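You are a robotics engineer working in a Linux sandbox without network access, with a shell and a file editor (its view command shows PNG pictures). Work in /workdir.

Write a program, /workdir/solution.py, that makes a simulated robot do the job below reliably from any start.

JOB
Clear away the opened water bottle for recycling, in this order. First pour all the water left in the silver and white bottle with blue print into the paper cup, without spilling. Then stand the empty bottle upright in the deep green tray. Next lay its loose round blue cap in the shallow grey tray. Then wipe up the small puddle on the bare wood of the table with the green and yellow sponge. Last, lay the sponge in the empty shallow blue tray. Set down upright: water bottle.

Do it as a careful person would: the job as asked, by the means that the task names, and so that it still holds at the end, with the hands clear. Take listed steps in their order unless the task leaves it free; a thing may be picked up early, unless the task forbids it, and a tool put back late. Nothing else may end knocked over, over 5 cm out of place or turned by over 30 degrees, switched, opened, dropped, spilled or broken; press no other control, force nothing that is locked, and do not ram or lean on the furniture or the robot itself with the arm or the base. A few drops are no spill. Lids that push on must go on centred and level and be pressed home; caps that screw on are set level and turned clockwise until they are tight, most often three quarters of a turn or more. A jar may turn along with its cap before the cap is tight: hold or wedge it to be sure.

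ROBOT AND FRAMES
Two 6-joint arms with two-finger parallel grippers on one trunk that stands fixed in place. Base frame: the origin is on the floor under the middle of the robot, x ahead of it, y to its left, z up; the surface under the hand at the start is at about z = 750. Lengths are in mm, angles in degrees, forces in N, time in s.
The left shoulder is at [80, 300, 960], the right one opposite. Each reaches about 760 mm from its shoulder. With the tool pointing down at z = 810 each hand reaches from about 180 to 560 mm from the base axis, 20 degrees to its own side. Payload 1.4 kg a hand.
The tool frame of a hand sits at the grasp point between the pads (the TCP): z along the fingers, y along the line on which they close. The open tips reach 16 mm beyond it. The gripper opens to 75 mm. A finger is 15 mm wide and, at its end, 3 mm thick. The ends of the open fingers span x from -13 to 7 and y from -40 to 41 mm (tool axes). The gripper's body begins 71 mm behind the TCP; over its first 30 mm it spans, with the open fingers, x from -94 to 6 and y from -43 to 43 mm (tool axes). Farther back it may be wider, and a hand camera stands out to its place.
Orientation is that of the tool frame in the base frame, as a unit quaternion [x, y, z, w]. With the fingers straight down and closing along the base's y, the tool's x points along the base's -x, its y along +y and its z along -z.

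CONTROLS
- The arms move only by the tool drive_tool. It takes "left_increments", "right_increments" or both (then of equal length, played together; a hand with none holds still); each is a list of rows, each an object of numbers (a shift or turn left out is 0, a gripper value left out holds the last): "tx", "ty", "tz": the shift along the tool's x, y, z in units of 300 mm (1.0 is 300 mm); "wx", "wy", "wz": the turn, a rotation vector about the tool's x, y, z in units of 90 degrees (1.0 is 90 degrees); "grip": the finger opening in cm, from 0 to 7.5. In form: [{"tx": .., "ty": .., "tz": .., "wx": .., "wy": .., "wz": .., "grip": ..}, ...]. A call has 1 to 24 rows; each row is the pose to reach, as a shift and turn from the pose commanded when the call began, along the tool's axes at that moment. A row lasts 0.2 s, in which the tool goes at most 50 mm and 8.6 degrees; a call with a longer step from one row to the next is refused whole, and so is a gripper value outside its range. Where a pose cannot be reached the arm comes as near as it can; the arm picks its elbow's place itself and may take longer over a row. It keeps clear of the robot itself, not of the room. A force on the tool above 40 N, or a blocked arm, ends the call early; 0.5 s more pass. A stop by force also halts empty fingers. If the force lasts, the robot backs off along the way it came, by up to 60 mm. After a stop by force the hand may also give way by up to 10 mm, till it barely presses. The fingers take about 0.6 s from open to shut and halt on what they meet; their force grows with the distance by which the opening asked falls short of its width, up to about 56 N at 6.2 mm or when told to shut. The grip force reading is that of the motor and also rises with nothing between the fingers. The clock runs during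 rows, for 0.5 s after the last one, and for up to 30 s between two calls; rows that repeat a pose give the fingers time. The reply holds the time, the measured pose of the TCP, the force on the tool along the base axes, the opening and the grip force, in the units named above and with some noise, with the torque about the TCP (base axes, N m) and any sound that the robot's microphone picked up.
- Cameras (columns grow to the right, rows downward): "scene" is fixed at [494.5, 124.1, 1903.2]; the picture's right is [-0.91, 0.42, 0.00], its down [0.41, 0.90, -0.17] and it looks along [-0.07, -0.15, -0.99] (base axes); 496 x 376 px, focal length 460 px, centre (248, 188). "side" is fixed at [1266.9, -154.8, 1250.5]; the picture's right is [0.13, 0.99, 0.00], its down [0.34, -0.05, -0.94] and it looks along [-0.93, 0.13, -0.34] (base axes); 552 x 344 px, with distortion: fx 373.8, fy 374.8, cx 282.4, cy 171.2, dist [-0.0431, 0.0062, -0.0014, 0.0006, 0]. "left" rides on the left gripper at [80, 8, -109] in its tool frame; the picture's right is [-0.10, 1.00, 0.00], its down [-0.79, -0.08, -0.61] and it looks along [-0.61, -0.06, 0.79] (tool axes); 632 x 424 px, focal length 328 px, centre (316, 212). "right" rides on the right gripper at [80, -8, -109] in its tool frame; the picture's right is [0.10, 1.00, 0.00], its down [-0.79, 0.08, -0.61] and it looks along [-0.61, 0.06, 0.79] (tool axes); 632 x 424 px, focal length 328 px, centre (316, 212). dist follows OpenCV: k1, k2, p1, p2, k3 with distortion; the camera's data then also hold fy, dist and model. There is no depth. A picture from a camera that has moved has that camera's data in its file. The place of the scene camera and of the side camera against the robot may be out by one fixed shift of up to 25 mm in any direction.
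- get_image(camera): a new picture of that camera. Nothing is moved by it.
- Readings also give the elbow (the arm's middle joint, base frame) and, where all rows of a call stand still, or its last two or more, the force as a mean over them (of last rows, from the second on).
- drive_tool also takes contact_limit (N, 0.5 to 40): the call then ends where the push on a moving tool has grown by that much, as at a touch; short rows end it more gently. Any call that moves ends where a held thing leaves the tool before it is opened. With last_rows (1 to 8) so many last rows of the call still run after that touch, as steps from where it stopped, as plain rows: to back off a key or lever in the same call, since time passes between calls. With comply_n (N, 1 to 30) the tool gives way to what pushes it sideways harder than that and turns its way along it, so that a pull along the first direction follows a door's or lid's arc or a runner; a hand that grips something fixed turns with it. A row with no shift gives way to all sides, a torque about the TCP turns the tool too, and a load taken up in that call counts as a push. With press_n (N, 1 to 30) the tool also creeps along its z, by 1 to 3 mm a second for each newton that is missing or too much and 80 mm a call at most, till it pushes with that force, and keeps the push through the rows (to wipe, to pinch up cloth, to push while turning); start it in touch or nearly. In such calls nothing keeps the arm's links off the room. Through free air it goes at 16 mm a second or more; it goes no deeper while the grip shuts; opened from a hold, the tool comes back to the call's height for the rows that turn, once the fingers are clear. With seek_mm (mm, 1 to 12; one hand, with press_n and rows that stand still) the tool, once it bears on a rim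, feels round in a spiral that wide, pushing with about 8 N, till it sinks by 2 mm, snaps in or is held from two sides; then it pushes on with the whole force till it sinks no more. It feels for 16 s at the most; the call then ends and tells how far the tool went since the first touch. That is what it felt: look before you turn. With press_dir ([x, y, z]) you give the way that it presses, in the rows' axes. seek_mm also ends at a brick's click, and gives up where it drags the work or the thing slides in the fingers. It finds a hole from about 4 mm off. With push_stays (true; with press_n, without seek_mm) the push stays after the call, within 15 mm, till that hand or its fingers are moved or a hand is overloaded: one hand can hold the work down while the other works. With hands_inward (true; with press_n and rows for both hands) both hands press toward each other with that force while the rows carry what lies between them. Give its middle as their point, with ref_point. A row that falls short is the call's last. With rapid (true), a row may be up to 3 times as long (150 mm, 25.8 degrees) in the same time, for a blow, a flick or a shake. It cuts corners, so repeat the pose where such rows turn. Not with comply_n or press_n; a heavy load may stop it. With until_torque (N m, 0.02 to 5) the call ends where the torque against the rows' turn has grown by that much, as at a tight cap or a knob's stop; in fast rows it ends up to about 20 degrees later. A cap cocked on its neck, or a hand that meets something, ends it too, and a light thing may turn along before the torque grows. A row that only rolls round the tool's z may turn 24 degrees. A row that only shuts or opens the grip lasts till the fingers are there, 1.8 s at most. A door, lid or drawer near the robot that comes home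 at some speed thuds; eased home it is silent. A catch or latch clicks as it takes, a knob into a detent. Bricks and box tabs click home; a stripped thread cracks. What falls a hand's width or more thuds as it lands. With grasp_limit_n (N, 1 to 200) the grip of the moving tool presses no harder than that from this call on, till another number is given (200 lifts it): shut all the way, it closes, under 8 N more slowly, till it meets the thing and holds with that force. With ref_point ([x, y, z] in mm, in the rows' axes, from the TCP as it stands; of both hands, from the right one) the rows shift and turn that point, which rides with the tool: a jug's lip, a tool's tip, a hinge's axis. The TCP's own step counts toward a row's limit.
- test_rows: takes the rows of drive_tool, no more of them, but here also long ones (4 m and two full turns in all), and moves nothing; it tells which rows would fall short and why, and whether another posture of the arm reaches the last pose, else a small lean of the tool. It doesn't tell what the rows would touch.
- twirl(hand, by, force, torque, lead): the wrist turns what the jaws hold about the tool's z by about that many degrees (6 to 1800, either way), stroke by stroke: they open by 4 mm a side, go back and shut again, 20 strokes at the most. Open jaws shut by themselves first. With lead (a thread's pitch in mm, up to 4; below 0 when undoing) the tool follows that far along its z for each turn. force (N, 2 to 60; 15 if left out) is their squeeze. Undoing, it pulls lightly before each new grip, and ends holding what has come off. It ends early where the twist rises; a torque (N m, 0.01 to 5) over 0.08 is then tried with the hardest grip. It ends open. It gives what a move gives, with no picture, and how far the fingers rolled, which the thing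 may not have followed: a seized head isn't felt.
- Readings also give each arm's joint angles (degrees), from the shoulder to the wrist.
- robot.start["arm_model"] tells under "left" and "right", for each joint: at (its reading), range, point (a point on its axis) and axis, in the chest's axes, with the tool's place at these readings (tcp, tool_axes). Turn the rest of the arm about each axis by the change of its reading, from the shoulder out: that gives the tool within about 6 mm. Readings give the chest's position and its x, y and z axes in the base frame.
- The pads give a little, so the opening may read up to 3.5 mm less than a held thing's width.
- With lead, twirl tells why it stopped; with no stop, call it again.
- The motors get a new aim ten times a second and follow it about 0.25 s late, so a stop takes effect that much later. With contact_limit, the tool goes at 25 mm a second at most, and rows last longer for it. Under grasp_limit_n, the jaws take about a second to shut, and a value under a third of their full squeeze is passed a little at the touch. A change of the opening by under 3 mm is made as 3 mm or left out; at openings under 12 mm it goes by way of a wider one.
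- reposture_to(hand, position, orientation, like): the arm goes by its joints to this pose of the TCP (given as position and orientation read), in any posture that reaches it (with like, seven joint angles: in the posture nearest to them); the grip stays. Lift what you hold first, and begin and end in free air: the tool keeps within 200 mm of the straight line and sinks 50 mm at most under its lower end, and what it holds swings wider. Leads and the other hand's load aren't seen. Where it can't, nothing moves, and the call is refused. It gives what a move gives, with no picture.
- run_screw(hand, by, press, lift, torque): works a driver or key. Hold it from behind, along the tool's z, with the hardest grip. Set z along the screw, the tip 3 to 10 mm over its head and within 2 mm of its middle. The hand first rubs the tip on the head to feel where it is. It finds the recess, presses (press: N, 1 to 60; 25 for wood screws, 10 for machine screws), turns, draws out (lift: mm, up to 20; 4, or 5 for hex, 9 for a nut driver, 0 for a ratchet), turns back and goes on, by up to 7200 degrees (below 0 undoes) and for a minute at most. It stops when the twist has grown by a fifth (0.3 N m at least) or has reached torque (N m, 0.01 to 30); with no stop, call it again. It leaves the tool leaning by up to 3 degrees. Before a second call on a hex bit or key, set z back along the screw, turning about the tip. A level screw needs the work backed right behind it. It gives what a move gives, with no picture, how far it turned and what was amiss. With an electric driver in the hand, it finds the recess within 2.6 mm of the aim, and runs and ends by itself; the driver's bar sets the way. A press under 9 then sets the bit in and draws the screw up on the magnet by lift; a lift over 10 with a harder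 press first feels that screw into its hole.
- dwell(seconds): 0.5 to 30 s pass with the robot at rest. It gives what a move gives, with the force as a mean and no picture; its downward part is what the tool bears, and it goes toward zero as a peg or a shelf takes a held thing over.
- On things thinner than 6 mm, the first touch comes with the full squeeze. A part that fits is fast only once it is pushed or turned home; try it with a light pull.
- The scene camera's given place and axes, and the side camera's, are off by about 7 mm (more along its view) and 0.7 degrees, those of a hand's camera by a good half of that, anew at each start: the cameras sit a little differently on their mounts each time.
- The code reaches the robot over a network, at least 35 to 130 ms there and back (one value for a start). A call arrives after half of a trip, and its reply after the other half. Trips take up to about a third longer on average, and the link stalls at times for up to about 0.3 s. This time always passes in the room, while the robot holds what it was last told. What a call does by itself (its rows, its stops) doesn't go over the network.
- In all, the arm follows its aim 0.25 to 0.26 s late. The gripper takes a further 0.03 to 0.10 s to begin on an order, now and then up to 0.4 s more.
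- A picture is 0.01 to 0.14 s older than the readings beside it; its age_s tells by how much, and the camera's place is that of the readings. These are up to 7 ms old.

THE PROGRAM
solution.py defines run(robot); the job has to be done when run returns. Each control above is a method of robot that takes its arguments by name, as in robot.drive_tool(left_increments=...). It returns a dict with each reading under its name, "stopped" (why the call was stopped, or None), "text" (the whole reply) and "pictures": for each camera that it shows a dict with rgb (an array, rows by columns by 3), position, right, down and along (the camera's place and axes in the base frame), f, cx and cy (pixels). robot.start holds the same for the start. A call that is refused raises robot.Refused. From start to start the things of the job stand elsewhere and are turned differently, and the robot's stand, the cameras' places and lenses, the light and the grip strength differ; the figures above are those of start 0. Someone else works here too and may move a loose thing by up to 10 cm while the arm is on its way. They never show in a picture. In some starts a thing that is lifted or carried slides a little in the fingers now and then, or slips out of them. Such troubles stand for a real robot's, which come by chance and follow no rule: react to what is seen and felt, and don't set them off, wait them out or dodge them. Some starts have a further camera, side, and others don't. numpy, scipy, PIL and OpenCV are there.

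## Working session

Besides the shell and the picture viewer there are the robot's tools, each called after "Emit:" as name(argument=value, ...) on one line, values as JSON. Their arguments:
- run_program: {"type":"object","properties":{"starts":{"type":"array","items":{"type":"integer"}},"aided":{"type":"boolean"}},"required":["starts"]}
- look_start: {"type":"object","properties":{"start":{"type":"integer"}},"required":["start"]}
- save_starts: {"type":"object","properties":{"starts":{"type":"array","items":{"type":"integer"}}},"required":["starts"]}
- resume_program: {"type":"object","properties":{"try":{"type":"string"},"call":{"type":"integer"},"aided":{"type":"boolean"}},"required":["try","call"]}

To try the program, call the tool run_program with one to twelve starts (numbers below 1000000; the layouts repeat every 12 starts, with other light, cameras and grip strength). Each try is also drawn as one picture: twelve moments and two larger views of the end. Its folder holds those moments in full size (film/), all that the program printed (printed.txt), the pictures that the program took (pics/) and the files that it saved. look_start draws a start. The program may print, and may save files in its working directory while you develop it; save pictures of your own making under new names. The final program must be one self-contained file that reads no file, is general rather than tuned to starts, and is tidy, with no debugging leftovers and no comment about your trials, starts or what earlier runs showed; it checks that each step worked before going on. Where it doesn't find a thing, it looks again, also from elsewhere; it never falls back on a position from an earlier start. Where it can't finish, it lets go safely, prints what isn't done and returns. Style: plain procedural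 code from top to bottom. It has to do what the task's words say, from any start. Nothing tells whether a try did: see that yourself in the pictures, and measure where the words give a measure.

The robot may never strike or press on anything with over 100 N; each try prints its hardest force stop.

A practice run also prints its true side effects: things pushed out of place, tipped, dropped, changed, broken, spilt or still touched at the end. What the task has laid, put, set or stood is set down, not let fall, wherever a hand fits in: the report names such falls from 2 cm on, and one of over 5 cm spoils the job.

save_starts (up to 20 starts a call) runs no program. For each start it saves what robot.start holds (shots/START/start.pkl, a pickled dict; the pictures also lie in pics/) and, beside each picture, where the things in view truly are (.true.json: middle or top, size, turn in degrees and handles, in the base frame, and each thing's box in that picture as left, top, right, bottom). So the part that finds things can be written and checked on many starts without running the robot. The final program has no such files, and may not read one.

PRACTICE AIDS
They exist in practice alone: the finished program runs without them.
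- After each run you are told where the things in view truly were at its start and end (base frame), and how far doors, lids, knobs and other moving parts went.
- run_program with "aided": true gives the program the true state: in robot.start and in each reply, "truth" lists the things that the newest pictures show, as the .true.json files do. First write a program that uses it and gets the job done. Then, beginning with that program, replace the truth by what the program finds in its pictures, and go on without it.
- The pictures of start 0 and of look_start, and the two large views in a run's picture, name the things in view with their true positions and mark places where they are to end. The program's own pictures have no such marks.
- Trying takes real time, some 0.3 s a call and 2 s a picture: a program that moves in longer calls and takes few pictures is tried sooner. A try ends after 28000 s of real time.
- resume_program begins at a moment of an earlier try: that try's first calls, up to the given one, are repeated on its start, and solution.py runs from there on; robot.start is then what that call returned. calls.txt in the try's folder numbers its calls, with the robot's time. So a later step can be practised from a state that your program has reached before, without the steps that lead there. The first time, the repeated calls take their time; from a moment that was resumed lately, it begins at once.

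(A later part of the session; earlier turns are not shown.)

Emit:
run_program(starts=[120,121,122,123,124,125,126,127,128,129,130], aided=true)

```text
start 120: the program ran to its end; ended at 187 s after 129 calls; force stops 0; side effects: cup tipped; cup was pushed out of place; sponge was laid on the spill, not wiped over it; picture: runs/011_start120/film.png
truly, at the start (base frame, mm): water can middle [579.0, 146.0, 840.0], turned -147.0 degrees; paper cup middle [475.0, 46.0, 806.0], turned -175.0 degrees; green dice tray top [531.0, 292.0, 752.0], turned -11.0 degrees; water can cap middle [410.0, -100.0, 758.0], turned -90.0 degrees; grey plate tray top [599.0, -306.0, 752.0], turned -94.0 degrees; sponge middle [390.0, -242.0, 766.0]; blue card tray top [421.0, -358.0, 752.0], turned 177.0 degrees; blue card tray middle [421.0, -358.0, 755.0], turned 87.0 degrees; green dice tray middle [531.0, 292.0, 764.0], turned -101.0 degrees; grey plate tray middle [599.0, -306.0, 756.0], turned 176.0 degrees; round power plug middle [710.0, -235.0, 755.0], turned 90.0 degrees; laminated guide board middle [707.0, 330.0, 752.0], turned 180.0 degrees; white charging plug middle [711.0, -435.0, 754.0], turned 90.0 degrees; black touchscreen wallet middle [716.0, -137.0, 756.0], turned -169.0 degrees; chip card reader middle [700.0, -516.0, 771.0], turned -180.0 degrees; steel punching block middle [730.0, 520.0, 761.0], turned 180.0 degrees
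truly, at the end (base frame, mm): water can middle [575.0, 145.0, 840.0], turned -150.0 degrees; paper cup middle [411.0, -5.0, 787.0], turned 140.0 degrees; green dice tray top [531.0, 292.0, 752.0], turned -11.0 degrees; water can cap middle [410.0, -100.0, 758.0], turned -90.0 degrees; grey plate tray top [599.0, -306.0, 752.0], turned -94.0 degrees; sponge middle [390.0, -242.0, 766.0]; blue card tray top [421.0, -358.0, 752.0], turned 177.0 degrees; spray bottle trigger middle [410.0, -738.0, 975.0], turned to -0.0 degrees (shut 0.0, open 20.0); blue card tray middle [421.0, -358.0, 755.0], turned 87.0 degrees; spray bottle middle [410.0, -775.0, 885.0], turned -90.0 degrees
truly, parts that move: spray bottle trigger turns from 0 (shut) to 20 (open) degrees: -0 at the start, -0 to -0 on the way, -0 at the end; cased miner fan turns from 0 (shut) to 360 (open) degrees: 0 at the start, 0 to 0 on the way, 0 at the end; touchscreen wallet side button slides from 0 (shut) to 0 (open) mm: -0 at the start, -0 to -0 on the way, -0 at the end
call 46 DRILL pour cup (-30, -70)
call 53 pour: the cup is not in sight
call 66 pour: the cup is nowhere to be seen
call 75 pour: the cup is nowhere to be seen
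call 84 pour: the cup is nowhere to be seen
call 93 pour: the cup is nowhere to be seen
call 128 Not done: pour, stand_bottle, lay_cap, wipe, lay_sponge, confirm

start 121: the program ran to its end; ended at 317 s after 280 calls; force stops 0; side effects: none; picture: runs/011_start121/film.png
truly, at the start (base frame, mm): water can middle [443.0, 144.0, 840.0], turned 125.0 degrees; paper cup middle [579.0, 118.0, 806.0], turned -88.0 degrees; green dice tray top [485.0, 362.0, 752.0], turned -92.0 degrees; water can cap middle [410.0, 0.0, 758.0], turned -90.0 degrees; grey plate tray top [596.0, -233.0, 752.0], turned 97.0 degrees; sponge middle [393.0, -96.0, 766.0]; blue card tray top [464.0, -269.0, 752.0], turned -126.0 degrees; blue card tray middle [464.0, -269.0, 755.0], turned 144.0 degrees; green dice tray middle [485.0, 362.0, 764.0], turned 178.0 degrees; grey plate tray middle [596.0, -233.0, 756.0], turned 7.0 degrees; white charging plug middle [711.0, -335.0, 754.0], turned 90.0 degrees; chip card reader middle [700.0, -416.0, 771.0], turned -180.0 degrees; spray bottle trigger middle [410.0, -638.0, 975.0], turned to -0.0 degrees (shut 0.0, open 20.0); laminated guide board middle [707.0, 430.0, 752.0], turned 180.0 degrees; rubber stamp middle [660.0, -530.0, 790.0], turned -90.0 degrees; round power plug middle [710.0, -135.0, 755.0], turned 90.0 degrees
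truly, at the end (base frame, mm): water can middle [491.0, 360.0, 842.0], turned 127.0 degrees; paper cup middle [579.0, 118.0, 806.0], turned -87.0 degrees; green dice tray top [485.0, 362.0, 752.0], turned -92.0 degrees; water can cap middle [598.0, -233.0, 760.0], turned -133.0 degrees; grey plate tray top [596.0, -233.0, 752.0], turned 97.0 degrees; sponge middle [464.0, -264.0, 768.0]; blue card tray top [466.0, -266.0, 752.0], turned -126.0 degrees; spray bottle trigger middle [410.0, -638.0, 975.0], turned to -0.0 degrees (shut 0.0, open 20.0); spray bottle middle [410.0, -675.0, 885.0], turned -90.0 degrees; green dice tray middle [485.0, 362.0, 764.0], turned 178.0 degrees
truly, parts that move: spray bottle trigger turns from 0 (shut) to 20 (open) degrees: -0 at the start, -0 to -0 on the way, -0 at the end; touchscreen wallet side button slides from 0 (shut) to 0 (open) mm: -0 at the start, -0 to -0 on the way, -0 at the end; cased miner fan turns from 0 (shut) to 360 (open) degrees: 0 at the start, 0 to 0 on the way, 0 at the end
call 20 DRILL take the bottle bottle (-20, 75)
call 20 pour: no clear way for the left hand
call 279 All done.

start 122: the program ran to its end; ended at 342 s after 280 calls; force stops 0; side effects: none; picture: runs/011_start122/film.png
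truly, at the start (base frame, mm): water can middle [547.0, 147.0, 840.0], turned 50.0 degrees; paper cup middle [507.0, -10.0, 806.0], turned 90.0 degrees; green dice tray top [447.0, 283.0, 752.0], turned 178.0 degrees; water can cap middle [360.0, -50.0, 758.0], turned -90.0 degrees; grey plate tray top [540.0, -250.0, 752.0], turned 0.0 degrees; sponge middle [374.0, -151.0, 766.0]; blue card tray top [379.0, -327.0, 752.0], turned -88.0 degrees; blue card tray middle [379.0, -327.0, 755.0], turned -178.0 degrees; green dice tray middle [447.0, 283.0, 764.0], turned 88.0 degrees; grey plate tray middle [540.0, -250.0, 756.0], turned -90.0 degrees; laminated guide board middle [657.0, 380.0, 752.0], turned 180.0 degrees; white charging plug middle [661.0, -385.0, 754.0], turned 90.0 degrees; round power plug middle [660.0, -185.0, 755.0], turned 90.0 degrees; chip card reader middle [650.0, -466.0, 771.0], turned -180.0 degrees; touchscreen wallet side button middle [631.0, -57.0, 757.0], slid to -0.0 (shut 0.0, open 0.0); rubber stamp middle [610.0, -580.0, 790.0], turned -90.0 degrees
truly, at the end (base frame, mm): water can middle [453.0, 278.0, 842.0], turned 68.0 degrees; paper cup middle [508.0, -9.0, 806.0], turned 93.0 degrees; green dice tray top [447.0, 283.0, 752.0], turned 178.0 degrees; water can cap middle [543.0, -252.0, 760.0], turned -85.0 degrees; grey plate tray top [540.0, -250.0, 752.0], turned 0.0 degrees; sponge middle [381.0, -332.0, 768.0]; blue card tray top [379.0, -334.0, 752.0], turned -88.0 degrees; spray bottle trigger middle [360.0, -688.0, 975.0], turned to -0.0 degrees (shut 0.0, open 20.0); spray bottle middle [360.0, -725.0, 885.0], turned -90.0 degrees; blue card tray middle [379.0, -334.0, 755.0], turned -178.0 degrees; green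 dice tray middle [447.0, 283.0, 764.0], turned 88.0 degrees
truly, parts that move: touchscreen wallet side button slides from 0 (shut) to 0 (open) mm: -0 at the start, -0 to -0 on the way, -0 at the end; spray bottle trigger turns from 0 (shut) to 20 (open) degrees: -0 at the start, -0 to -0 on the way, -0 at the end; cased miner fan turns from 0 (shut) to 360 (open) degrees: 0 at the start, 0 to 0 on the way, 0 at the end
call 91 DRILL reach the green tray green tray (40, 80)
call 94 stand_bottle: the green tray has been moved
call 279 All done.

start 123: the program ran to its end; ended at 344 s after 289 calls; force stops 0; side effects: none; picture: runs/011_start123/film.png
truly, at the start (base frame, mm): water can middle [442.0, 3.0, 840.0], turned -13.0 degrees; paper cup middle [594.0, -19.0, 806.0], turned 27.0 degrees; green dice tray top [459.0, 250.0, 752.0], turned -83.0 degrees; water can cap middle [410.0, -100.0, 758.0], turned -90.0 degrees; grey plate tray top [590.0, -300.0, 752.0], turned 0.0 degrees; sponge middle [430.0, -201.0, 766.0]; blue card tray top [416.0, -355.0, 752.0], turned 10.0 degrees; blue card tray middle [416.0, -355.0, 755.0], turned -80.0 degrees; green dice tray middle [459.0, 250.0, 764.0], turned -173.0 degrees; grey plate tray middle [590.0, -300.0, 756.0], turned -90.0 degrees; laminated guide board middle [707.0, 330.0, 752.0], turned 180.0 degrees; round power plug middle [710.0, -235.0, 755.0], turned 90.0 degrees; white charging plug middle [711.0, -435.0, 754.0], turned 90.0 degrees; black touchscreen wallet middle [716.0, -137.0, 756.0], turned -169.0 degrees; chip card reader middle [700.0, -516.0, 771.0], turned -180.0 degrees; orange opening pick middle [727.0, -104.0, 751.0], turned 176.0 degrees
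truly, at the end (base frame, mm): water can middle [468.0, 245.0, 842.0], turned 39.0 degrees; paper cup middle [594.0, -19.0, 806.0], turned 27.0 degrees; green dice tray top [459.0, 250.0, 752.0], turned -83.0 degrees; water can cap middle [595.0, -301.0, 760.0], turned -49.0 degrees; grey plate tray top [590.0, -300.0, 752.0], turned 0.0 degrees; sponge middle [417.0, -352.0, 768.0]; blue card tray top [418.0, -354.0, 752.0], turned 10.0 degrees; spray bottle trigger middle [410.0, -738.0, 975.0], turned to -0.0 degrees (shut 0.0, open 20.0); blue card tray middle [418.0, -354.0, 755.0], turned -80.0 degrees; spray bottle middle [410.0, -775.0, 885.0], turned -90.0 degrees
truly, parts that move: spray bottle trigger turns from 0 (shut) to 20 (open) degrees: -0 at the start, -0 to -0 on the way, -0 at the end; cased miner fan turns from 0 (shut) to 360 (open) degrees: 0 at the start, 0 to 0 on the way, 0 at the end
call 117 DRILL take the cap cap (60, -20)
call 127 lay_cap: the cap is no longer in sight
call 288 All done.

start 124: the program ran to its end; ended at 391 s after 360 calls; force stops 0; side effects: none; picture: runs/011_start124/film.png
truly, at the start (base frame, mm): water can middle [513.0, 222.0, 840.0], turned -108.0 degrees; paper cup middle [526.0, 63.0, 806.0], turned 114.0 degrees; green dice tray top [453.0, 364.0, 752.0], turned 87.0 degrees; water can cap middle [410.0, 0.0, 758.0], turned -90.0 degrees; grey plate tray top [587.0, -300.0, 752.0], turned 3.0 degrees; sponge middle [407.0, -127.0, 766.0]; blue card tray top [443.0, -319.0, 752.0], turned -73.0 degrees; blue card tray middle [443.0, -319.0, 755.0], turned -163.0 degrees; green dice tray middle [453.0, 364.0, 764.0], turned -3.0 degrees; grey plate tray middle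 [587.0, -300.0, 756.0], turned -87.0 degrees; white charging plug middle [711.0, -335.0, 754.0], turned 90.0 degrees; chip card reader middle [700.0, -416.0, 771.0], turned -180.0 degrees; spray bottle trigger middle [410.0, -638.0, 975.0], turned to -0.0 degrees (shut 0.0, open 20.0); laminated guide board middle [707.0, 430.0, 752.0], turned 180.0 degrees; rubber stamp middle [660.0, -530.0, 790.0], turned -90.0 degrees; round power plug middle [710.0, -135.0, 755.0], turned 90.0 degrees
truly, at the end (base frame, mm): water can middle [462.0, 369.0, 842.0], turned -110.0 degrees; paper cup middle [526.0, 63.0, 806.0], turned 115.0 degrees; green dice tray top [453.0, 364.0, 752.0], turned 87.0 degrees; water can cap middle [591.0, -302.0, 760.0], turned -141.0 degrees; grey plate tray top [587.0, -300.0, 752.0], turned 3.0 degrees; sponge middle [444.0, -323.0, 768.0]; blue card tray top [444.0, -324.0, 752.0], turned -73.0 degrees; spray bottle trigger middle [410.0, -638.0, 975.0], turned to -0.0 degrees (shut 0.0, open 20.0); spray bottle middle [410.0, -675.0, 885.0], turned -90.0 degrees; green dice tray middle [453.0, 364.0, 764.0], turned -3.0 degrees; blue card tray middle [444.0, -324.0, 755.0], turned -163.0 degrees
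truly, parts that move: spray bottle trigger turns from 0 (shut) to 20 (open) degrees: -0 at the start, -0 to -0 on the way, -0 at the end; touchscreen wallet side button slides from 0 (shut) to 0 (open) mm: -0 at the start, -0 to -0 on the way, -0 at the end; cased miner fan turns from 0 (shut) to 360 (open) degrees: 0 at the start, 0 to 0 on the way, 0 at the end
call 44 pour: the bottle is no longer in sight
call 75 pour: the bottle is no longer in sight
call 206 DRILL reach the grey tray grey tray (-20, 70)
call 212 lay_cap: the grey tray is no longer in sight
call 359 All done.

start 125: the program ran to its end; ended at 364 s after 305 calls; force stops 0; side effects: none; picture: runs/011_start125/film.png
truly, at the start (base frame, mm): water can middle [421.0, 177.0, 840.0], turned -29.0 degrees; paper cup middle [553.0, -1.0, 806.0], turned 1.0 degrees; green dice tray top [438.0, 396.0, 752.0], turned 45.0 degrees; water can cap middle [410.0, -50.0, 758.0], turned -90.0 degrees; grey plate tray top [600.0, -264.0, 752.0], turned 96.0 degrees; sponge middle [454.0, -245.0, 766.0]; blue card tray top [557.0, -401.0, 752.0], turned 88.0 degrees; green dice tray middle [438.0, 396.0, 764.0], turned -45.0 degrees; blue card tray middle [557.0, -401.0, 755.0], turned -2.0 degrees; grey plate tray middle [600.0, -264.0, 756.0], turned 6.0 degrees; laminated guide board middle [707.0, 380.0, 752.0], turned 180.0 degrees; white charging plug middle [711.0, -385.0, 754.0], turned 90.0 degrees; round power plug middle [710.0, -185.0, 755.0], turned 90.0 degrees; chip card reader middle [700.0, -466.0, 771.0], turned -180.0 degrees; spray bottle trigger middle [410.0, -688.0, 975.0], turned to -0.0 degrees (shut 0.0, open 20.0); rubber stamp middle [660.0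, -580.0, 790.0], turned -90.0 degrees
truly, at the end (base frame, mm): water can middle [443.0, 392.0, 842.0], turned 14.0 degrees; paper cup middle [553.0, -1.0, 806.0], turned 1.0 degrees; green dice tray top [438.0, 396.0, 752.0], turned 45.0 degrees; water can cap middle [601.0, -264.0, 760.0], turned -91.0 degrees; grey plate tray top [600.0, -264.0, 752.0], turned 96.0 degrees; sponge middle [557.0, -404.0, 768.0]; blue card tray top [556.0, -403.0, 752.0], turned 89.0 degrees; spray bottle trigger middle [410.0, -688.0, 975.0], turned to -0.0 degrees (shut 0.0, open 20.0); spray bottle middle [410.0, -725.0, 885.0], turned -90.0 degrees; green dice tray middle [438.0, 396.0, 764.0], turned -45.0 degrees
truly, parts that move: spray bottle trigger turns from 0 (shut) to 20 (open) degrees: -0 at the start, -0 to -0 on the way, -0 at the end; cased miner fan turns from 0 (shut) to 360 (open) degrees: 0 at the start, 0 to 0 on the way, 0 at the end; touchscreen wallet side button slides from 0 (shut) to 0 (open) mm: -0 at the start, -0 to -0 on the way, -0 at the end
call 179 DRILL take the sponge sponge (-20, 70)
call 189 wipe: the sponge is no longer in sight
call 265 lay_sponge: no room or reach to reach the blue tray
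call 304 All done.

start 126: the program ran to its end; ended at 400 s after 366 calls; force stops 0; side effects: none; picture: runs/011_start126/film.png
truly, at the start (base frame, mm): water can middle [449.0, 90.0, 840.0], turned 64.0 degrees; paper cup middle [599.0, 23.0, 806.0], turned -50.0 degrees; green dice tray top [456.0, 302.0, 752.0], turned -177.0 degrees; water can cap middle [410.0, -100.0, 758.0], turned -90.0 degrees; grey plate tray top [594.0, -363.0, 752.0], turned 100.0 degrees; sponge middle [445.0, -260.0, 766.0]; blue card tray top [446.0, -433.0, 752.0], turned -144.0 degrees; green dice tray middle [456.0, 302.0, 764.0], turned 93.0 degrees; blue card tray middle [446.0, -433.0, 755.0], turned 127.0 degrees; grey plate tray middle [594.0, -363.0, 756.0], turned 10.0 degrees; laminated guide board middle [707.0, 330.0, 752.0], turned 180.0 degrees; round power plug middle [710.0, -235.0, 755.0], turned 90.0 degrees; white charging plug middle [711.0, -435.0, 754.0], turned 90.0 degrees; black touchscreen wallet middle [716.0, -137.0, 756.0], turned -169.0 degrees; chip card reader middle [700.0, -516.0, 771.0], turned -180.0 degrees; steel punching block middle [730.0, 520.0, 761.0], turned 180.0 degrees
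truly, at the end (base frame, mm): water can middle [470.0, 304.0, 842.0], turned 116.0 degrees; paper cup middle [599.0, 23.0, 806.0], turned -49.0 degrees; green dice tray top [456.0, 302.0, 752.0], turned -177.0 degrees; water can cap middle [594.0, -363.0, 760.0], turned -121.0 degrees; grey plate tray top [594.0, -363.0, 752.0], turned 100.0 degrees; sponge middle [447.0, -429.0, 768.0]; blue card tray top [450.0, -430.0, 752.0], turned -144.0 degrees; spray bottle trigger middle [410.0, -738.0, 975.0], turned to -0.0 degrees (shut 0.0, open 20.0); blue card tray middle [450.0, -430.0, 755.0], turned 126.0 degrees; spray bottle middle [410.0, -775.0, 885.0], turned -90.0 degrees; green dice tray middle [456.0, 302.0, 764.0], turned 93.0 degrees
truly, parts that move: spray bottle trigger turns from 0 (shut) to 20 (open) degrees: -0 at the start, -0 to -0 on the way, -0 at the end; cased miner fan turns from 0 (shut) to 360 (open) degrees: 0 at the start, 0 to 0 on the way, 0 at the end; centre punch tip slides from 0 (shut) to 12 (open) mm: -0 at the start, -0 to -0 on the way, -0 at the end; wallet down key slides from 0 (shut) to 1 (open) mm: -0 at the start, -0 to -0 on the way, -0 at the end; wallet ok key slides from 0 (shut) to 1 (open) mm: -0 at the start, -0 to -0 on the way, -0 at the end
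call 50 pour: the bottle has shifted too far in the fingers
call 92 pour: the bottle is no longer in sight
call 316 DRILL reach the blue tray blue tray (0, 80)
call 324 lay_sponge: the blue tray is no longer in sight
call 365 All done.

start 127: the program ran to its end; ended at 348 s after 299 calls; force stops 0; side effects: none; picture: runs/011_start127/film.png
truly, at the start (base frame, mm): water can middle [420.0, 127.0, 840.0], turned 170.0 degrees; paper cup middle [450.0, 21.0, 806.0], turned 162.0 degrees; green dice tray top [411.0, 397.0, 752.0], turned 131.0 degrees; water can cap middle [360.0, -50.0, 758.0], turned -90.0 degrees; grey plate tray top [540.0, -250.0, 752.0], turned 0.0 degrees; sponge middle [340.0, -156.0, 766.0]; blue card tray top [495.0, -380.0, 752.0], turned -178.0 degrees; green dice tray middle [411.0, 397.0, 764.0], turned 41.0 degrees; blue card tray middle [495.0, -380.0, 755.0], turned 92.0 degrees; grey plate tray middle [540.0, -250.0, 756.0], turned -90.0 degrees; laminated guide board middle [657.0, 380.0, 752.0], turned 180.0 degrees; white charging plug middle [661.0, -385.0, 754.0], turned 90.0 degrees; round power plug middle [660.0, -185.0, 755.0], turned 90.0 degrees; chip card reader middle [650.0, -466.0, 771.0], turned -180.0 degrees; touchscreen wallet side button middle [631.0, -57.0, 757.0], slid to -0.0 (shut 0.0, open 0.0); rubber stamp middle [610.0, -580.0, 790.0], turned -90.0 degrees
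truly, at the end (base frame, mm): 
truly, parts that move: touchscreen wallet side button slides from 0 (shut) to 0 (open) mm: -0 at the start, -0 to -0 on the way, -0 at the end; spray bottle trigger turns from 0 (shut) to 20 (open) degrees: -0 at the start, -0 to -0 on the way, -0 at the end; cased miner fan turns from 0 (shut) to 360 (open) degrees: 0 at the start, 0 to 0 on the way, 0 at the end
call 147 DRILL lay_cap/find/travel cap 0
call 150 lay_cap: the cap slipped out of the fingers
call 298 All done.

start 128: the program ran to its end; ended at 399 s after 330 calls; force stops 0; side effects: none; picture: runs/011_start128/film.png
truly, at the start (base frame, mm): water can middle [482.0, 174.0, 840.0], turned 135.0 degrees; paper cup middle [545.0, 53.0, 806.0], turned 20.0 degrees; green dice tray top [534.0, 339.0, 752.0], turned -91.0 degrees; water can cap middle [410.0, 0.0, 758.0], turned -90.0 degrees; grey plate tray top [546.0, -197.0, 752.0], turned 11.0 degrees; sponge middle [384.0, -151.0, 766.0]; blue card tray top [448.0, -356.0, 752.0], turned -91.0 degrees; blue card tray middle [448.0, -356.0, 755.0], turned 179.0 degrees; green dice tray middle [534.0, 339.0, 764.0], turned 179.0 degrees; grey plate tray middle [546.0, -197.0, 756.0], turned -79.0 degrees; white charging plug middle [711.0, -335.0, 754.0], turned 90.0 degrees; chip card reader middle [700.0, -416.0, 771.0], turned -180.0 degrees; rubber stamp middle [660.0, -530.0, 790.0], turned -90.0 degrees; laminated guide board middle [707.0, 430.0, 752.0], turned 180.0 degrees; spray bottle middle [410.0, -675.0, 885.0], turned -90.0 degrees; round power plug middle [710.0, -135.0, 755.0], turned 90.0 degrees
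truly, at the end (base frame, mm): water can middle [537.0, 337.0, 842.0], turned 155.0 degrees; paper cup middle [545.0, 53.0, 806.0], turned 20.0 degrees; green dice tray top [534.0, 339.0, 752.0], turned -91.0 degrees; water can cap middle [545.0, -198.0, 760.0], turned -110.0 degrees; grey plate tray top [546.0, -197.0, 752.0], turned 11.0 degrees; sponge middle [446.0, -360.0, 768.0]; blue card tray top [448.0, -360.0, 752.0], turned -91.0 degrees; spray bottle trigger middle [410.0, -638.0, 975.0], turned to -0.0 degrees (shut 0.0, open 20.0); spray bottle middle [410.0, -675.0, 885.0], turned -90.0 degrees; blue card tray middle [448.0, -360.0, 755.0], turned 179.0 degrees
truly, parts that move: cased miner fan turns from 0 (shut) to 360 (open) degrees: 0 at the start, 0 to 0 on the way, 0 at the end; spray bottle trigger turns from 0 (shut) to 20 (open) degrees: -0 at the start, -0 to -0 on the way, -0 at the end
call 202 DRILL wipe/wipe_over/travel sponge 0
call 204 wipe: the sponge slipped out of the fingers
call 234 wipe: no clear way for the right hand
call 329 All done.

start 129: the program ran to its end; ended at 357 s after 299 calls; force stops 0; side effects: none; picture: runs/011_start129/film.png
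truly, at the start (base frame, mm): water can middle [530.0, 165.0, 840.0], turned 99.0 degrees; paper cup middle [489.0, 0.0, 806.0], turned -21.0 degrees; green dice tray top [465.0, 326.0, 752.0], turned 26.0 degrees; water can cap middle [360.0, -50.0, 758.0], turned -90.0 degrees; grey plate tray top [542.0, -282.0, 752.0], turned -91.0 degrees; sponge middle [382.0, -209.0, 766.0]; blue card tray top [400.0, -425.0, 752.0], turned 105.0 degrees; green dice tray middle [465.0, 326.0, 764.0], turned -64.0 degrees; blue card tray middle [400.0, -425.0, 755.0], turned 15.0 degrees; grey plate tray middle [542.0, -282.0, 756.0], turned 179.0 degrees; laminated guide board middle [657.0, 380.0, 752.0], turned 180.0 degrees; white charging plug middle [661.0, -385.0, 754.0], turned 90.0 degrees; round power plug middle [660.0, -185.0, 755.0], turned 90.0 degrees; chip card reader middle [650.0, -466.0, 771.0], turned -180.0 degrees; touchscreen wallet side button middle [631.0, -57.0, 757.0], slid to -0.0 (shut 0.0, open 0.0); black touchscreen wallet middle [666.0, -87.0, 756.0], turned -169.0 degrees
truly, at the end (base frame, mm): water can middle [473.0, 316.0, 842.0], turned 128.0 degrees; paper cup middle [489.0, 0.0, 806.0], turned -21.0 degrees; green dice tray top [465.0, 326.0, 752.0], turned 26.0 degrees; water can cap middle [545.0, -283.0, 760.0], turned -129.0 degrees; grey plate tray top [542.0, -282.0, 752.0], turned -91.0 degrees; sponge middle [401.0, -426.0, 768.0]; blue card tray top [401.0, -428.0, 752.0], turned 105.0 degrees; spray bottle trigger middle [360.0, -688.0, 975.0], turned to -0.0 degrees (shut 0.0, open 20.0); blue card tray middle [401.0, -428.0, 755.0], turned 15.0 degrees; spray bottle middle [360.0, -725.0, 885.0], turned -90.0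 degrees; green dice tray middle [465.0, 326.0, 764.0], turned -64.0 degrees
truly, parts that move: touchscreen wallet side button slides from 0 (shut) to 0 (open) mm: -0 at the start, -0 to -0 on the way, -0 at the end; spray bottle trigger turns from 0 (shut) to 20 (open) degrees: -0 at the start, -0 to -0 on the way, -0 at the end; cased miner fan turns from 0 (shut) to 360 (open) degrees: 0 at the start, 0 to 0 on the way, 0 at the end
call 233 DRILL lay_sponge/find/travel sponge 0
call 236 lay_sponge: the sponge slipped out of the fingers
call 298 All done.

start 130: the program ran to its end; ended at 366 s after 327 calls; force stops 0; side effects: none; picture: runs/011_start130/film.png
truly, at the start (base frame, mm): water can middle [555.0, 178.0, 840.0], turned 90.0 degrees; paper cup middle [499.0, 67.0, 806.0], turned -18.0 degrees; green dice tray top [439.0, 357.0, 752.0], turned 99.0 degrees; water can cap middle [410.0, 0.0, 758.0], turned -90.0 degrees; grey plate tray top [590.0, -200.0, 752.0], turned 0.0 degrees; sponge middle [405.0, -127.0, 766.0]; blue card tray top [449.0, -270.0, 752.0], turned 68.0 degrees; blue card tray middle [449.0, -270.0, 755.0], turned -22.0 degrees; green dice tray middle [439.0, 357.0, 764.0], turned 9.0 degrees; grey plate tray middle [590.0, -200.0, 756.0], turned -90.0 degrees; white charging plug middle [711.0, -335.0, 754.0], turned 90.0 degrees; chip card reader middle [700.0, -416.0, 771.0], turned -180.0 degrees; spray bottle trigger middle [410.0, -638.0, 975.0], turned to -0.0 degrees (shut 0.0, open 20.0); laminated guide board middle [707.0, 430.0, 752.0], turned 180.0 degrees; rubber stamp middle [660.0, -530.0, 790.0], turned -90.0 degrees; round power plug middle [710.0, -135.0, 755.0], turned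 90.0 degrees
truly, at the end (base frame, mm): water can middle [447.0, 356.0, 842.0], turned 140.0 degrees; paper cup middle [499.0, 67.0, 806.0], turned -18.0 degrees; green dice tray top [439.0, 357.0, 752.0], turned 99.0 degrees; water can cap middle [593.0, -200.0, 760.0], turned -121.0 degrees; grey plate tray top [590.0, -200.0, 752.0], turned 0.0 degrees; sponge middle [450.0, -266.0, 768.0]; blue card tray top [452.0, -265.0, 752.0], turned 67.0 degrees; spray bottle trigger middle [410.0, -638.0, 975.0], turned to -0.0 degrees (shut 0.0, open 20.0); spray bottle middle [410.0, -675.0, 885.0], turned -90.0 degrees; green dice tray middle [439.0, 357.0, 764.0], turned 9.0 degrees; blue card tray middle [452.0, -265.0, 755.0], turned -23.0 degrees
truly, parts that move: spray bottle trigger turns from 0 (shut) to 20 (open) degrees: -0 at the start, -0 to -0 on the way, -0 at the end; touchscreen wallet side button slides from 0 (shut) to 0 (open) mm: -0 at the start, -0 to -0 on the way, -0 at the end; cased miner fan turns from 0 (shut) to 360 (open) degrees: 0 at the start, 0 to 0 on the way, 0 at the end
call 55 DRILL pour/fetch bottle 0
call 57 pour: the bottle has shifted too far in the fingers
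call 326 All done.
```

```bash
cd /workdir && ls && ls dev runs | head -150 && wc -l dev/p*.py && cat build.sh
```

```text
build.sh
dev
mk.sh
mont.py
pics
py
runs
shots
solution.py
start0
dev:
all.sh
camerr.py
drill.py
e1.py
e2.py
e20.py
e21.py
e22.py
e23.py
e24.py
e25.py
e26.py
e3.py
ed.py
errmodel.py
fingerfit.py
fit0.py
gt.py
kin.py
layouts.pkl
mot.py
ov.py
p1_geometry.py
p2_vision.py
p3_steps.py
reach.py
reach2.py
rep.py
resume.py
rl.py
sim.py
simcase.py
t1.py
tcup.py
tcup2.py
tcup3.py
tfalse.py
tfind.py
tips.py
tload.py
tmem.py
tov.py
tp.py
tpour.py
tq.py
tq2.py
tseat.py
tslant.py
tv2.py
tvis.py
twet.py
twet2.py
vis.py
wrap.py

runs:
002_start0
003_start0
004_start0
005_start12
005_start13
005_start14
005_start15
005_start16
005_start17
005_start18
005_start19
005_start20
005_start21
005_start22
005_start23
006_start24
007_start25
007_start26
007_start27
007_start28
007_start29
007_start32
008_start30
008_start31
008_start33
008_start34
008_start35
008_start38
009_start100
009_start101
009_start102
009_start103
009_start104
009_start105
009_start106
009_start107
009_start108
009_start109
009_start110
009_start111
010_start100
010_start101
010_start103
010_start104
010_start109
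010_start111
011_start120
011_start121
011_start122
011_start123
011_start124
011_start125
011_start126
011_start127
011_start128
011_start129
011_start130
  407 dev/p1_geometry.py
  488 dev/p2_vision.py
  467 dev/p3_steps.py
 1362 total
#!/bin/bash
cd /workdir; cat dev/p1_geometry.py <(echo) dev/p2_vision.py <(echo) dev/p3_steps.py > solution.py; [ "$1" = final ] || cat dev/wrap.py >> solution.py; python3 -m py_compile solution.py; rm -rf __pycache__; wc -l solution.py
```

```bash
cd /workdir && cat dev/p1_geometry.py
```

```text
"""Pour a bottle out into a cup, put bottle, cap and sponge in their trays and wipe up a puddle.

Lengths are in mm and angles in degrees. A pose is (position, rotation matrix), a place on the
table is (x, y, yaw). A check that fails raises RuntimeError, and the step is then tried anew.
"""
import cv2
import numpy as np
from scipy.spatial.transform import Rotation

TABLE = 750.0
TRAY_FLOOR = 2.0
WALL = 2.0
OPEN = 75.0
UP = np.array([0.0, 0.0, 1.0])
WORK_AREA = ((250, 700), (-580, 580))
CELL = 2.0
RED, BLUE, ANY = 0, 2, 3

SIDE = {'left': 1, 'right': -1}
LINKS = np.array([264.0, 252.2, 74.0])
KINK = 13.77
WRIST = np.array([-44.0, 0.0, -166.3])
JOINT_LOW = np.array([-148, -88, KINK + 12, -88, 2, -118])
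JOINT_HIGH = np.array([173, 118, 175, 88, 178, 118])
# Outline of an open finger as the hand camera sees it, from the outer edge round the tip.
FINGER_OUTLINE = np.array([[7.5, 51.3, -31], [7.5, 43.8, -13], [7.5, 40.2, 9], [5, 38.5, 15.5],
                           [3, 37.5, 16.4], [-5, 37.5, 16.6], [-17.5, 37.5, 4], [-32, 37.5, -17]])

# Each thing as a stack of level cuts: height, half length, half width, corner radius.
CUTS = {
    'bottle': [(z, r, r, r) for z, r in ((0, 28), (5, 31.5), (50, 31.5), (95, 31.5), (143.5, 31.5),
                                         (163.5, 17.2), (180, 16.8))],
    'cup': [(z, r, r, r) for z, r in ((0, 30), (18, 32.1), (52, 36.2), (86, 40.2), (112, 44.6))],
    'cap': [(z, r, r, r) for z, r in ((0, 19.7), (14, 19.7), (16, 18))],
    'sponge': [(0, 46.8, 32, 7), (3, 47.4, 32.6, 8), (28.5, 47.4, 32.6, 8), (31.4, 46, 31.3, 7)],
    'green tray': [(0, 75, 75, 5), (28, 75, 75, 5)],
    'grey tray': [(0, 52, 52, 5), (12, 52, 52, 5)],
    'blue tray': [(0, 52, 38, 5), (10, 52, 38, 5)],
}
# Lightness, blueness and greenness of each top against the wood's: (mean, spread).
COLOUR = {
    'bottle': ((0.2, 0.1, 0), (0.22, 0.6, 0.2)),
    'label': ((0.65, 0.2, 0), (0.4, 0.9, 0.3)),
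    'cup': ((0.75, 0, 0), (0.5, 0.18, 0.08)),
    'cap': ((0.6, 1.35, -0.25), (0.65, 0.95, 0.45)),
    'sponge': ((0.33, 0.2, 0.52), (0.25, 0.25, 0.27)),
    'green tray': ((0.25, 0.22, 0.47), (0.25, 0.27, 0.27)),
    'grey tray': ((0.64, 0.18, -0.04), (0.25, 0.12, 0.08)),
    'blue tray': ((0.5, 0.8, -0.18), (0.38, 0.35, 0.2)),
}

# How each thing is taken: height of the pinch, and ways as (pitch of the fingers, reach beyond the TCP).
GRASP = {'bottle': (102, ((18, -7), (26, -6), (34, 0))),
         'cap': (10.5, ((56, 9), (70, 9), (85, 9))),
         'sponge': (19, ((56, 9), (70, 9), (85, 9)))}
# How far a load may well shift along and turn about the tool's axes.
SLIP = {'bottle': (25, 4, 15, 8, 12, 8), 'sponge': (5, 2, 5, 5, 15, 5)}
# The sponge goes into its close-fitting tray toe first: (how far ahead, height, dip of the toe).
TOE_FIRST = ((-6, 20, 6), (-6, 8.5, 6), (2, 8.5, 6), (1, 1, 0))
HOME = {'bottle': 'green tray', 'cap': 'grey tray', 'sponge': 'blue tray'}
SPONGE_SQUEEZE = 44.0
SPONGE_SEAM = 26.0
WIPE_DEPTH = 10.0

# What the robot knows at the moment; filled by run().
S = {}


# ---------------------------------------------------------------- geometry

def spin(vector):
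    return cv2.Rodrigues(np.radians(np.asarray(vector, float)))[0]


def turn_between(a, b):
    """The rotation vector, in the axes of a, that leads from a to b."""
    return np.degrees(Rotation.from_matrix(a.T @ b).as_rotvec())


def facing(yaw, pitch):
    """Tool axes with the fingers pointing along yaw and pitch below level, camera underneath."""
    return spin(UP * yaw) @ spin([0, 90 + pitch, 0])


def chain(outer, inner):
    return outer[0] + outer[1] @ inner[0], outer[1] @ inner[1]


def carry(frame, points):
    return frame[0] + points @ frame[1].T


def frame_at(place, yaw=0.0, height=0.0):
    return np.array([place[0], place[1], TABLE + height]), spin(UP * (place[2] + yaw))


def backed(goal, distance):
    return goal[0] - distance * goal[1][:, 2], goal[1]


def raised(goal, height):
    return goal[0] + height * UP, goal[1]


def apart(a, b):
    return np.hypot(a[0] - b[0], a[1] - b[1])


def near(a, b, within):
    return np.linalg.norm(a[0] - b[0]) < within and np.linalg.norm(turn_between(a[1], b[1])) < within


def symmetry(name):
    """The turn after which a thing looks the same; 0 for a round one."""
    _, length, width, corner = CUTS[name][0]
    return 0 if length == corner else 90 if length == width else 180


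def rim_distance(x, y, length, width, corner):
    u, v = abs(x) - length + corner, abs(y) - width + corner
    return np.hypot(np.maximum(u, 0), np.maximum(v, 0)) + np.minimum(np.maximum(u, v), 0) - corner


def gap_to(name, points):
    """How far points, given in a thing's own frame, lie outside it."""
    cuts, height = np.array(CUTS[name]), points[..., 2]
    size = [np.interp(height, cuts[:, 0], cuts[:, k]) for k in (1, 2, 3)]
    beside, above = rim_distance(points[..., 0], points[..., 1], *size), np.maximum(height - cuts[-1, 0], -height)
    return np.hypot(np.maximum(beside, 0), np.maximum(above, 0)) + np.minimum(np.maximum(beside, above), 0)


def beyond_rim(tray, points):
    origin, axes = frame_at(S['places'][tray])
    local = (points - origin) @ axes
    return rim_distance(local[..., 0], local[..., 1], *CUTS[tray][0][1:]) + WALL


def tray_under(name, place):
    trays = [tray for tray in S['places'] if 'tray' in tray and 'tray' not in name]
    return next((tray for tray in trays if beyond_rim(tray, frame_at(place)[0]) < 0), None)


def frame_of(name, place):
    return frame_at(place, 0, TRAY_FLOOR if tray_under(name, place) else 0)


def shell(cuts):
    angles = np.radians(np.arange(5, 360, 10))
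    c, s = np.cos(angles), np.sin(angles)
    return np.vstack([np.c_[(a - r) * np.sign(c) + r * c, (b - r) * np.sign(s) + r * s, z + 0 * c]
                      for z, a, b, r in cuts])


def grid(xs, ys, height):
    x, y = np.meshgrid(xs, ys, indexing='ij')
    return np.dstack([x, y, np.full(x.shape, TABLE + height)])


# ---------------------------------------------------------------- the arms

def shoulder(hand):
    return S['chest'] + [60, 300 * SIDE[hand], 0]


def bearing(hand, point):
    x, y = point[:2] - shoulder(hand)[:2]
    return np.degrees(np.arctan2(y, x))


def lean(hand, point):
    """The turn from the tool axes that the motors read to those that its camera has shown."""
    return spin(spin(UP * bearing(hand, point)) @ S['tilt'][hand])


def as_true(hand, position, axes):
    wrist = position + axes @ WRIST
    axes = lean(hand, wrist) @ axes
    return wrist + S['shift'][hand] - axes @ WRIST, axes


def as_read(hand, position, axes):
    wrist = position + axes @ WRIST - S['shift'][hand]
    axes = lean(hand, wrist).T @ axes
    return wrist - axes @ WRIST, axes


def reading(hand):
    now = S['readings']
    return (np.array(now[hand + '_position']),
            Rotation.from_quat(now[hand + '_orientation']).as_matrix())


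def pose(hand):
    return as_true(hand, *reading(hand))


def opening(hand):
    return S['readings'][hand + '_grip_width']


def joints(hand, goal):
    """Joint angles for a tool pose; beyond reach, the elbow reads less than straight."""
    position, axes = as_read(hand, *goal)
    side, wrist, along = SIDE[hand], position + axes @ WRIST - shoulder(hand), axes[:, 2]
    azimuth = np.arctan2(wrist[1], wrist[0])
    out = np.array([np.cos(azimuth), np.sin(azimuth), 0])
    across = np.array([-out[1], out[0], 0])
    slope = (np.arctan2(along @ out, along[2]) + 1.2) % (2 * np.pi) - 1.2
    level = out * np.cos(slope) - UP * np.sin(slope)
    r, h = wrist @ out - 20 - LINKS[2] * np.sin(slope), wrist[2] - LINKS[2] * np.cos(slope)
    cosine = (r * r + h * h - LINKS[0] ** 2 - LINKS[1] ** 2) / (2 * LINKS[0] * LINKS[1])
    bend = np.arccos(np.clip(cosine, -1, 1)) - max(cosine - 1, 0)
    upper = np.arctan2(r, h) - np.arctan2(LINKS[1] * np.sin(bend), LINKS[0] + LINKS[1] * np.cos(bend))
    angles = [-side * azimuth, upper, bend, slope - upper - bend,
              side * np.arcsin(np.clip(along @ across, -1, 1)),
              side * np.arctan2(level @ axes[:, 1], level @ axes[:, 0])]
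    return np.degrees(angles) + [0, 0, KINK, -KINK, 90, 0]


def posture(hand, angles):
    """The tool pose for these joint angles, and the joints' places from shoulder to wrist."""
    side = SIDE[hand]
    slopes = np.radians(np.cumsum(angles[1:4]) - [0, KINK, 0])
    plane = spin(UP * -side * angles[0])
    links = np.c_[LINKS * np.sin(slopes), np.zeros(3), LINKS * np.cos(slopes)]
    bones = shoulder(hand) + np.cumsum(np.vstack([[20, 0, 0], links]), axis=0) @ plane.T
    axes = (plane @ spin([0, np.degrees(slopes[2]), 0]) @ spin([side * (90 - angles[4]), 0, 0])
            @ spin(UP * -side * angles[5]))
    return as_true(hand, bones[-1] - axes @ WRIST, axes), bones + S['shift'][hand]


def joint_room(hand, path):
    angles = np.array([joints(hand, goal) for goal in path])
    return min((angles - JOINT_LOW).min(), (JOINT_HIGH - angles).min())


def rod(radius, *corners):
    points = np.vstack([np.linspace(a, b, 5) for a, b in zip(corners, corners[1:])])
    return np.c_[points, np.full(len(points), radius)]


def hand_parts(hand, width=None):
    """The gripper as clusters of balls (x, y, z, r) in tool axes: with its load, or empty at a width."""
    h = (opening(hand) if width is None else width) / 2
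    w = max(h + 17, 35)
    parts = [rod(1.5, (6, s * (h + 27), -64), (6, s * (h + 7), -14), (4, s * (h + 1), 15),
                 (-5, s * (h + 1), 16), (-33, s * (h + 1), -18), (-92, s * (h + 1), -64))
             for s in (1, -1)]
    parts.append(rod(11, (-4, w, -73), (-84, w, -73), (-84, -w, -73), (-4, -w, -73), (-4, w, -73)))
    parts.append(rod(36, (-44, 0, -115), WRIST))
    parts.append(rod(17, (82, 8 * SIDE[hand], -113), (20, 0, -135)))
    if S['held'][hand] and width is None:
        position, axes = S['hold'][hand]
        points = (shell(CUTS[S['held'][hand]]) - position) @ axes
        parts.append(np.c_[points, np.ones(len(points))])
    return parts


def arm_parts(hand, goal):
    bones = posture(hand, joints(hand, goal))[1]
    return [rod(45, a, b) for a, b in zip(bones, bones[1:])]


def lying():
    return {name: place for name, place in S['places'].items() if name not in S['held'].values()}


def free_room(hand, path, ignore=(), width=None):
    """For each pose, the gap between the arm with its load and the nearest thing."""
    parts = np.vstack(hand_parts(hand, width))
    balls = np.array([np.vstack([np.c_[carry(goal, parts[:, :3]), parts[:, 3]], *arm_parts(hand, goal)])
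                      for goal in path])
    height = balls[..., 2] - TABLE
    gaps = np.full(height.shape, 999.0) if 'table' in ignore else height
    for name, place in lying().items():
        if name not in ignore:
            origin, axes = frame_at(place)
            gaps = np.minimum(gaps, gap_to(name, (balls[..., :3] - origin) @ axes))
    return (gaps - balls[..., 3]).min(axis=1)


def choose(hand, options, ignore, what, width=None):
    """Of options (choice, cost, poses), the choice that leaves most room to things and joints."""
    best, best_score = None, -np.inf
    for choice, cost, path in options:
        slack = joint_room(hand, path)
        if slack > 0:
            gap = free_room(hand, path, ignore, width).min()
            score = min(gap, 20) + 0.3 * min(gap, 45) + min(slack, 12) - cost
            if gap > 2 and score > best_score:
                best, best_score = choice, score
    if best is None:
        raise RuntimeError('no room or reach to ' + what)
    return best


# ---------------------------------------------------------------- moving

def line(start, goal, step=30.0, swing=6.0):
    shift, turn = goal[0] - start[0], turn_between(start[1], goal[1])
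    count = int(max(np.linalg.norm(shift) / step, np.linalg.norm(turn) / swing)) + 1
    return [(start[0] + shift * k, start[1] @ spin(turn * k)) for k in np.linspace(0, 1, count + 1)[1:]]


def arc(hand, start, goal, step, swing):
    """Poses from start to goal with all joints turning evenly, eased at both ends."""
    first, last = joints(hand, start), joints(hand, goal)
    shares = np.linspace(0, 1, 25)
    fine = [posture(hand, first + (last - first) * k)[0] for k in shares]
    rows = np.cumsum([0] + [max(np.linalg.norm(b[0] - a[0]) / step,
                                np.linalg.norm(turn_between(a[1], b[1])) / swing) + 1e-6
                            for a, b in zip(fine, fine[1:])])
    t = np.linspace(0, 1, int(1.3 * rows[-1]) + 2)[1:]
    eased = 0.45 * t + 0.55 * t * t * (3 - 2 * t)
    return [posture(hand, first + (last - first) * k)[0] for k in np.interp(eased * rows[-1], rows, shares)]


def send(hand, rows, **options):
    S['readings'] = reply = S['robot'].drive_tool(**{hand + '_increments': rows}, **options)
    return reply['stopped']


def drive(hand, path):
    """Play poses, counted from where the tool is, which takes up the joints' lag."""
    path = [reading(hand)] + [as_read(hand, *goal) for goal in path]
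    for first in range(0, len(path) - 1, 24):
        origin, axes = path[first]
        rows = [dict(zip(('tx', 'ty', 'tz', 'wx', 'wy', 'wz'),
                         np.r_[(p - origin) @ axes / 300, turn_between(axes, r) / 90].tolist()))
                for p, r in path[first + 1:first + 25]]
        stopped = send(hand, rows)
        check_hold(hand)
        if stopped:
            raise RuntimeError(f'the {hand} arm was stopped: {stopped}')


def slide(hand, goal, step=12.0):
    drive(hand, line(pose(hand), goal, step, step / 3))


def creep(hand, goal, within=2.0, step=8.0):
    """Go straight in short moves, each of which takes up what friction kept from the last."""
    for way in line(pose(hand), goal, step, step / 3):
        slide(hand, way)
    for _ in range(3):
        if near(pose(hand), goal, within):
            return
        slide(hand, goal)


def travel(hand, goal):
    """Go to a pose by the lowest way that keeps clear of everything."""
    start = pose(hand)
    step, swing = {None: (42, 7.5), 'bottle': (20, 4)}.get(S['held'][hand], (30, 6))
    ends = free_room(hand, [start, goal])
    best, best_spare = None, -12.0
    for rise, pull in ((None, 0), (0, 0), (40, 0), (40, 0.5), (90, 0), (90, 0.5), (150, 0), (150, 0.5), (220, 0.4)):
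        stops = [start, goal]
        if rise is not None:
            top = max(start[0][2], goal[0][2]) + rise
            stops[1:1] = [(p + (top - p[2]) * (UP - pull * spin(UP * bearing(hand, p))[:, 0]), r)
                          for p, r in (start, goal) if top - p[2] > 5]
        if joint_room(hand, stops[1:]) < -2:
            continue
        path = [way for a, b in zip(stops, stops[1:]) for way in arc(hand, a, b, step, swing)]
        points = np.array([p for p, _ in path])
        wanted = np.min([gap + 0.25 * np.linalg.norm(points - end[0], axis=1)
                         for gap, end in zip(ends, (start, goal))], axis=0)
        spare = (free_room(hand, path) - np.minimum(wanted, 35)).min()
        if spare > best_spare:
            best, best_spare = path, spare
        if spare > -3:
            break
    if best is None:
        raise RuntimeError(f'no clear way for the {hand} hand')
    drive(hand, best)


def grip(hand, width, force=200):
    send(hand, [{'grip': width / 10}] * 2, grasp_limit_n=force)


def let_go(hand, width=OPEN):
    name, S['held'][hand] = S['held'][hand], None
    if name:
        (position, axes), (offset, turn) = pose(hand), S['hold'][hand]
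        own = axes @ turn.T
        yaw = np.degrees(np.arctan2(own[1, 0], own[0, 0])) if symmetry(name) else 0.0
        S['places'][name] = np.r_[(position - own @ offset)[:2], yaw]
    grip(hand, width)


def check_hold(hand):
    name = S['held'][hand]
    if name and (opening(hand) < 0.4 * CUTS[name][1][2] or S['readings'][hand + '_finger_force'] < 1.5):
        let_go(hand)
        raise RuntimeError(f'the {name} slipped out of the fingers')


def park(hand):
    """Swing a hand out to its side, keeping a bottle upright."""
    out = shoulder(hand), spin(UP * 60 * SIDE[hand])
    goal = chain(out, (np.array([220, 0, 60]), facing(0, 75)))
    if S['held'][hand] == 'bottle':
        goal = chain(out, chain((np.array([430, 0, 0]), np.eye(3)), S['hold'][hand]))
    if not near(pose(hand), goal, 30):
        travel(hand, goal)
```

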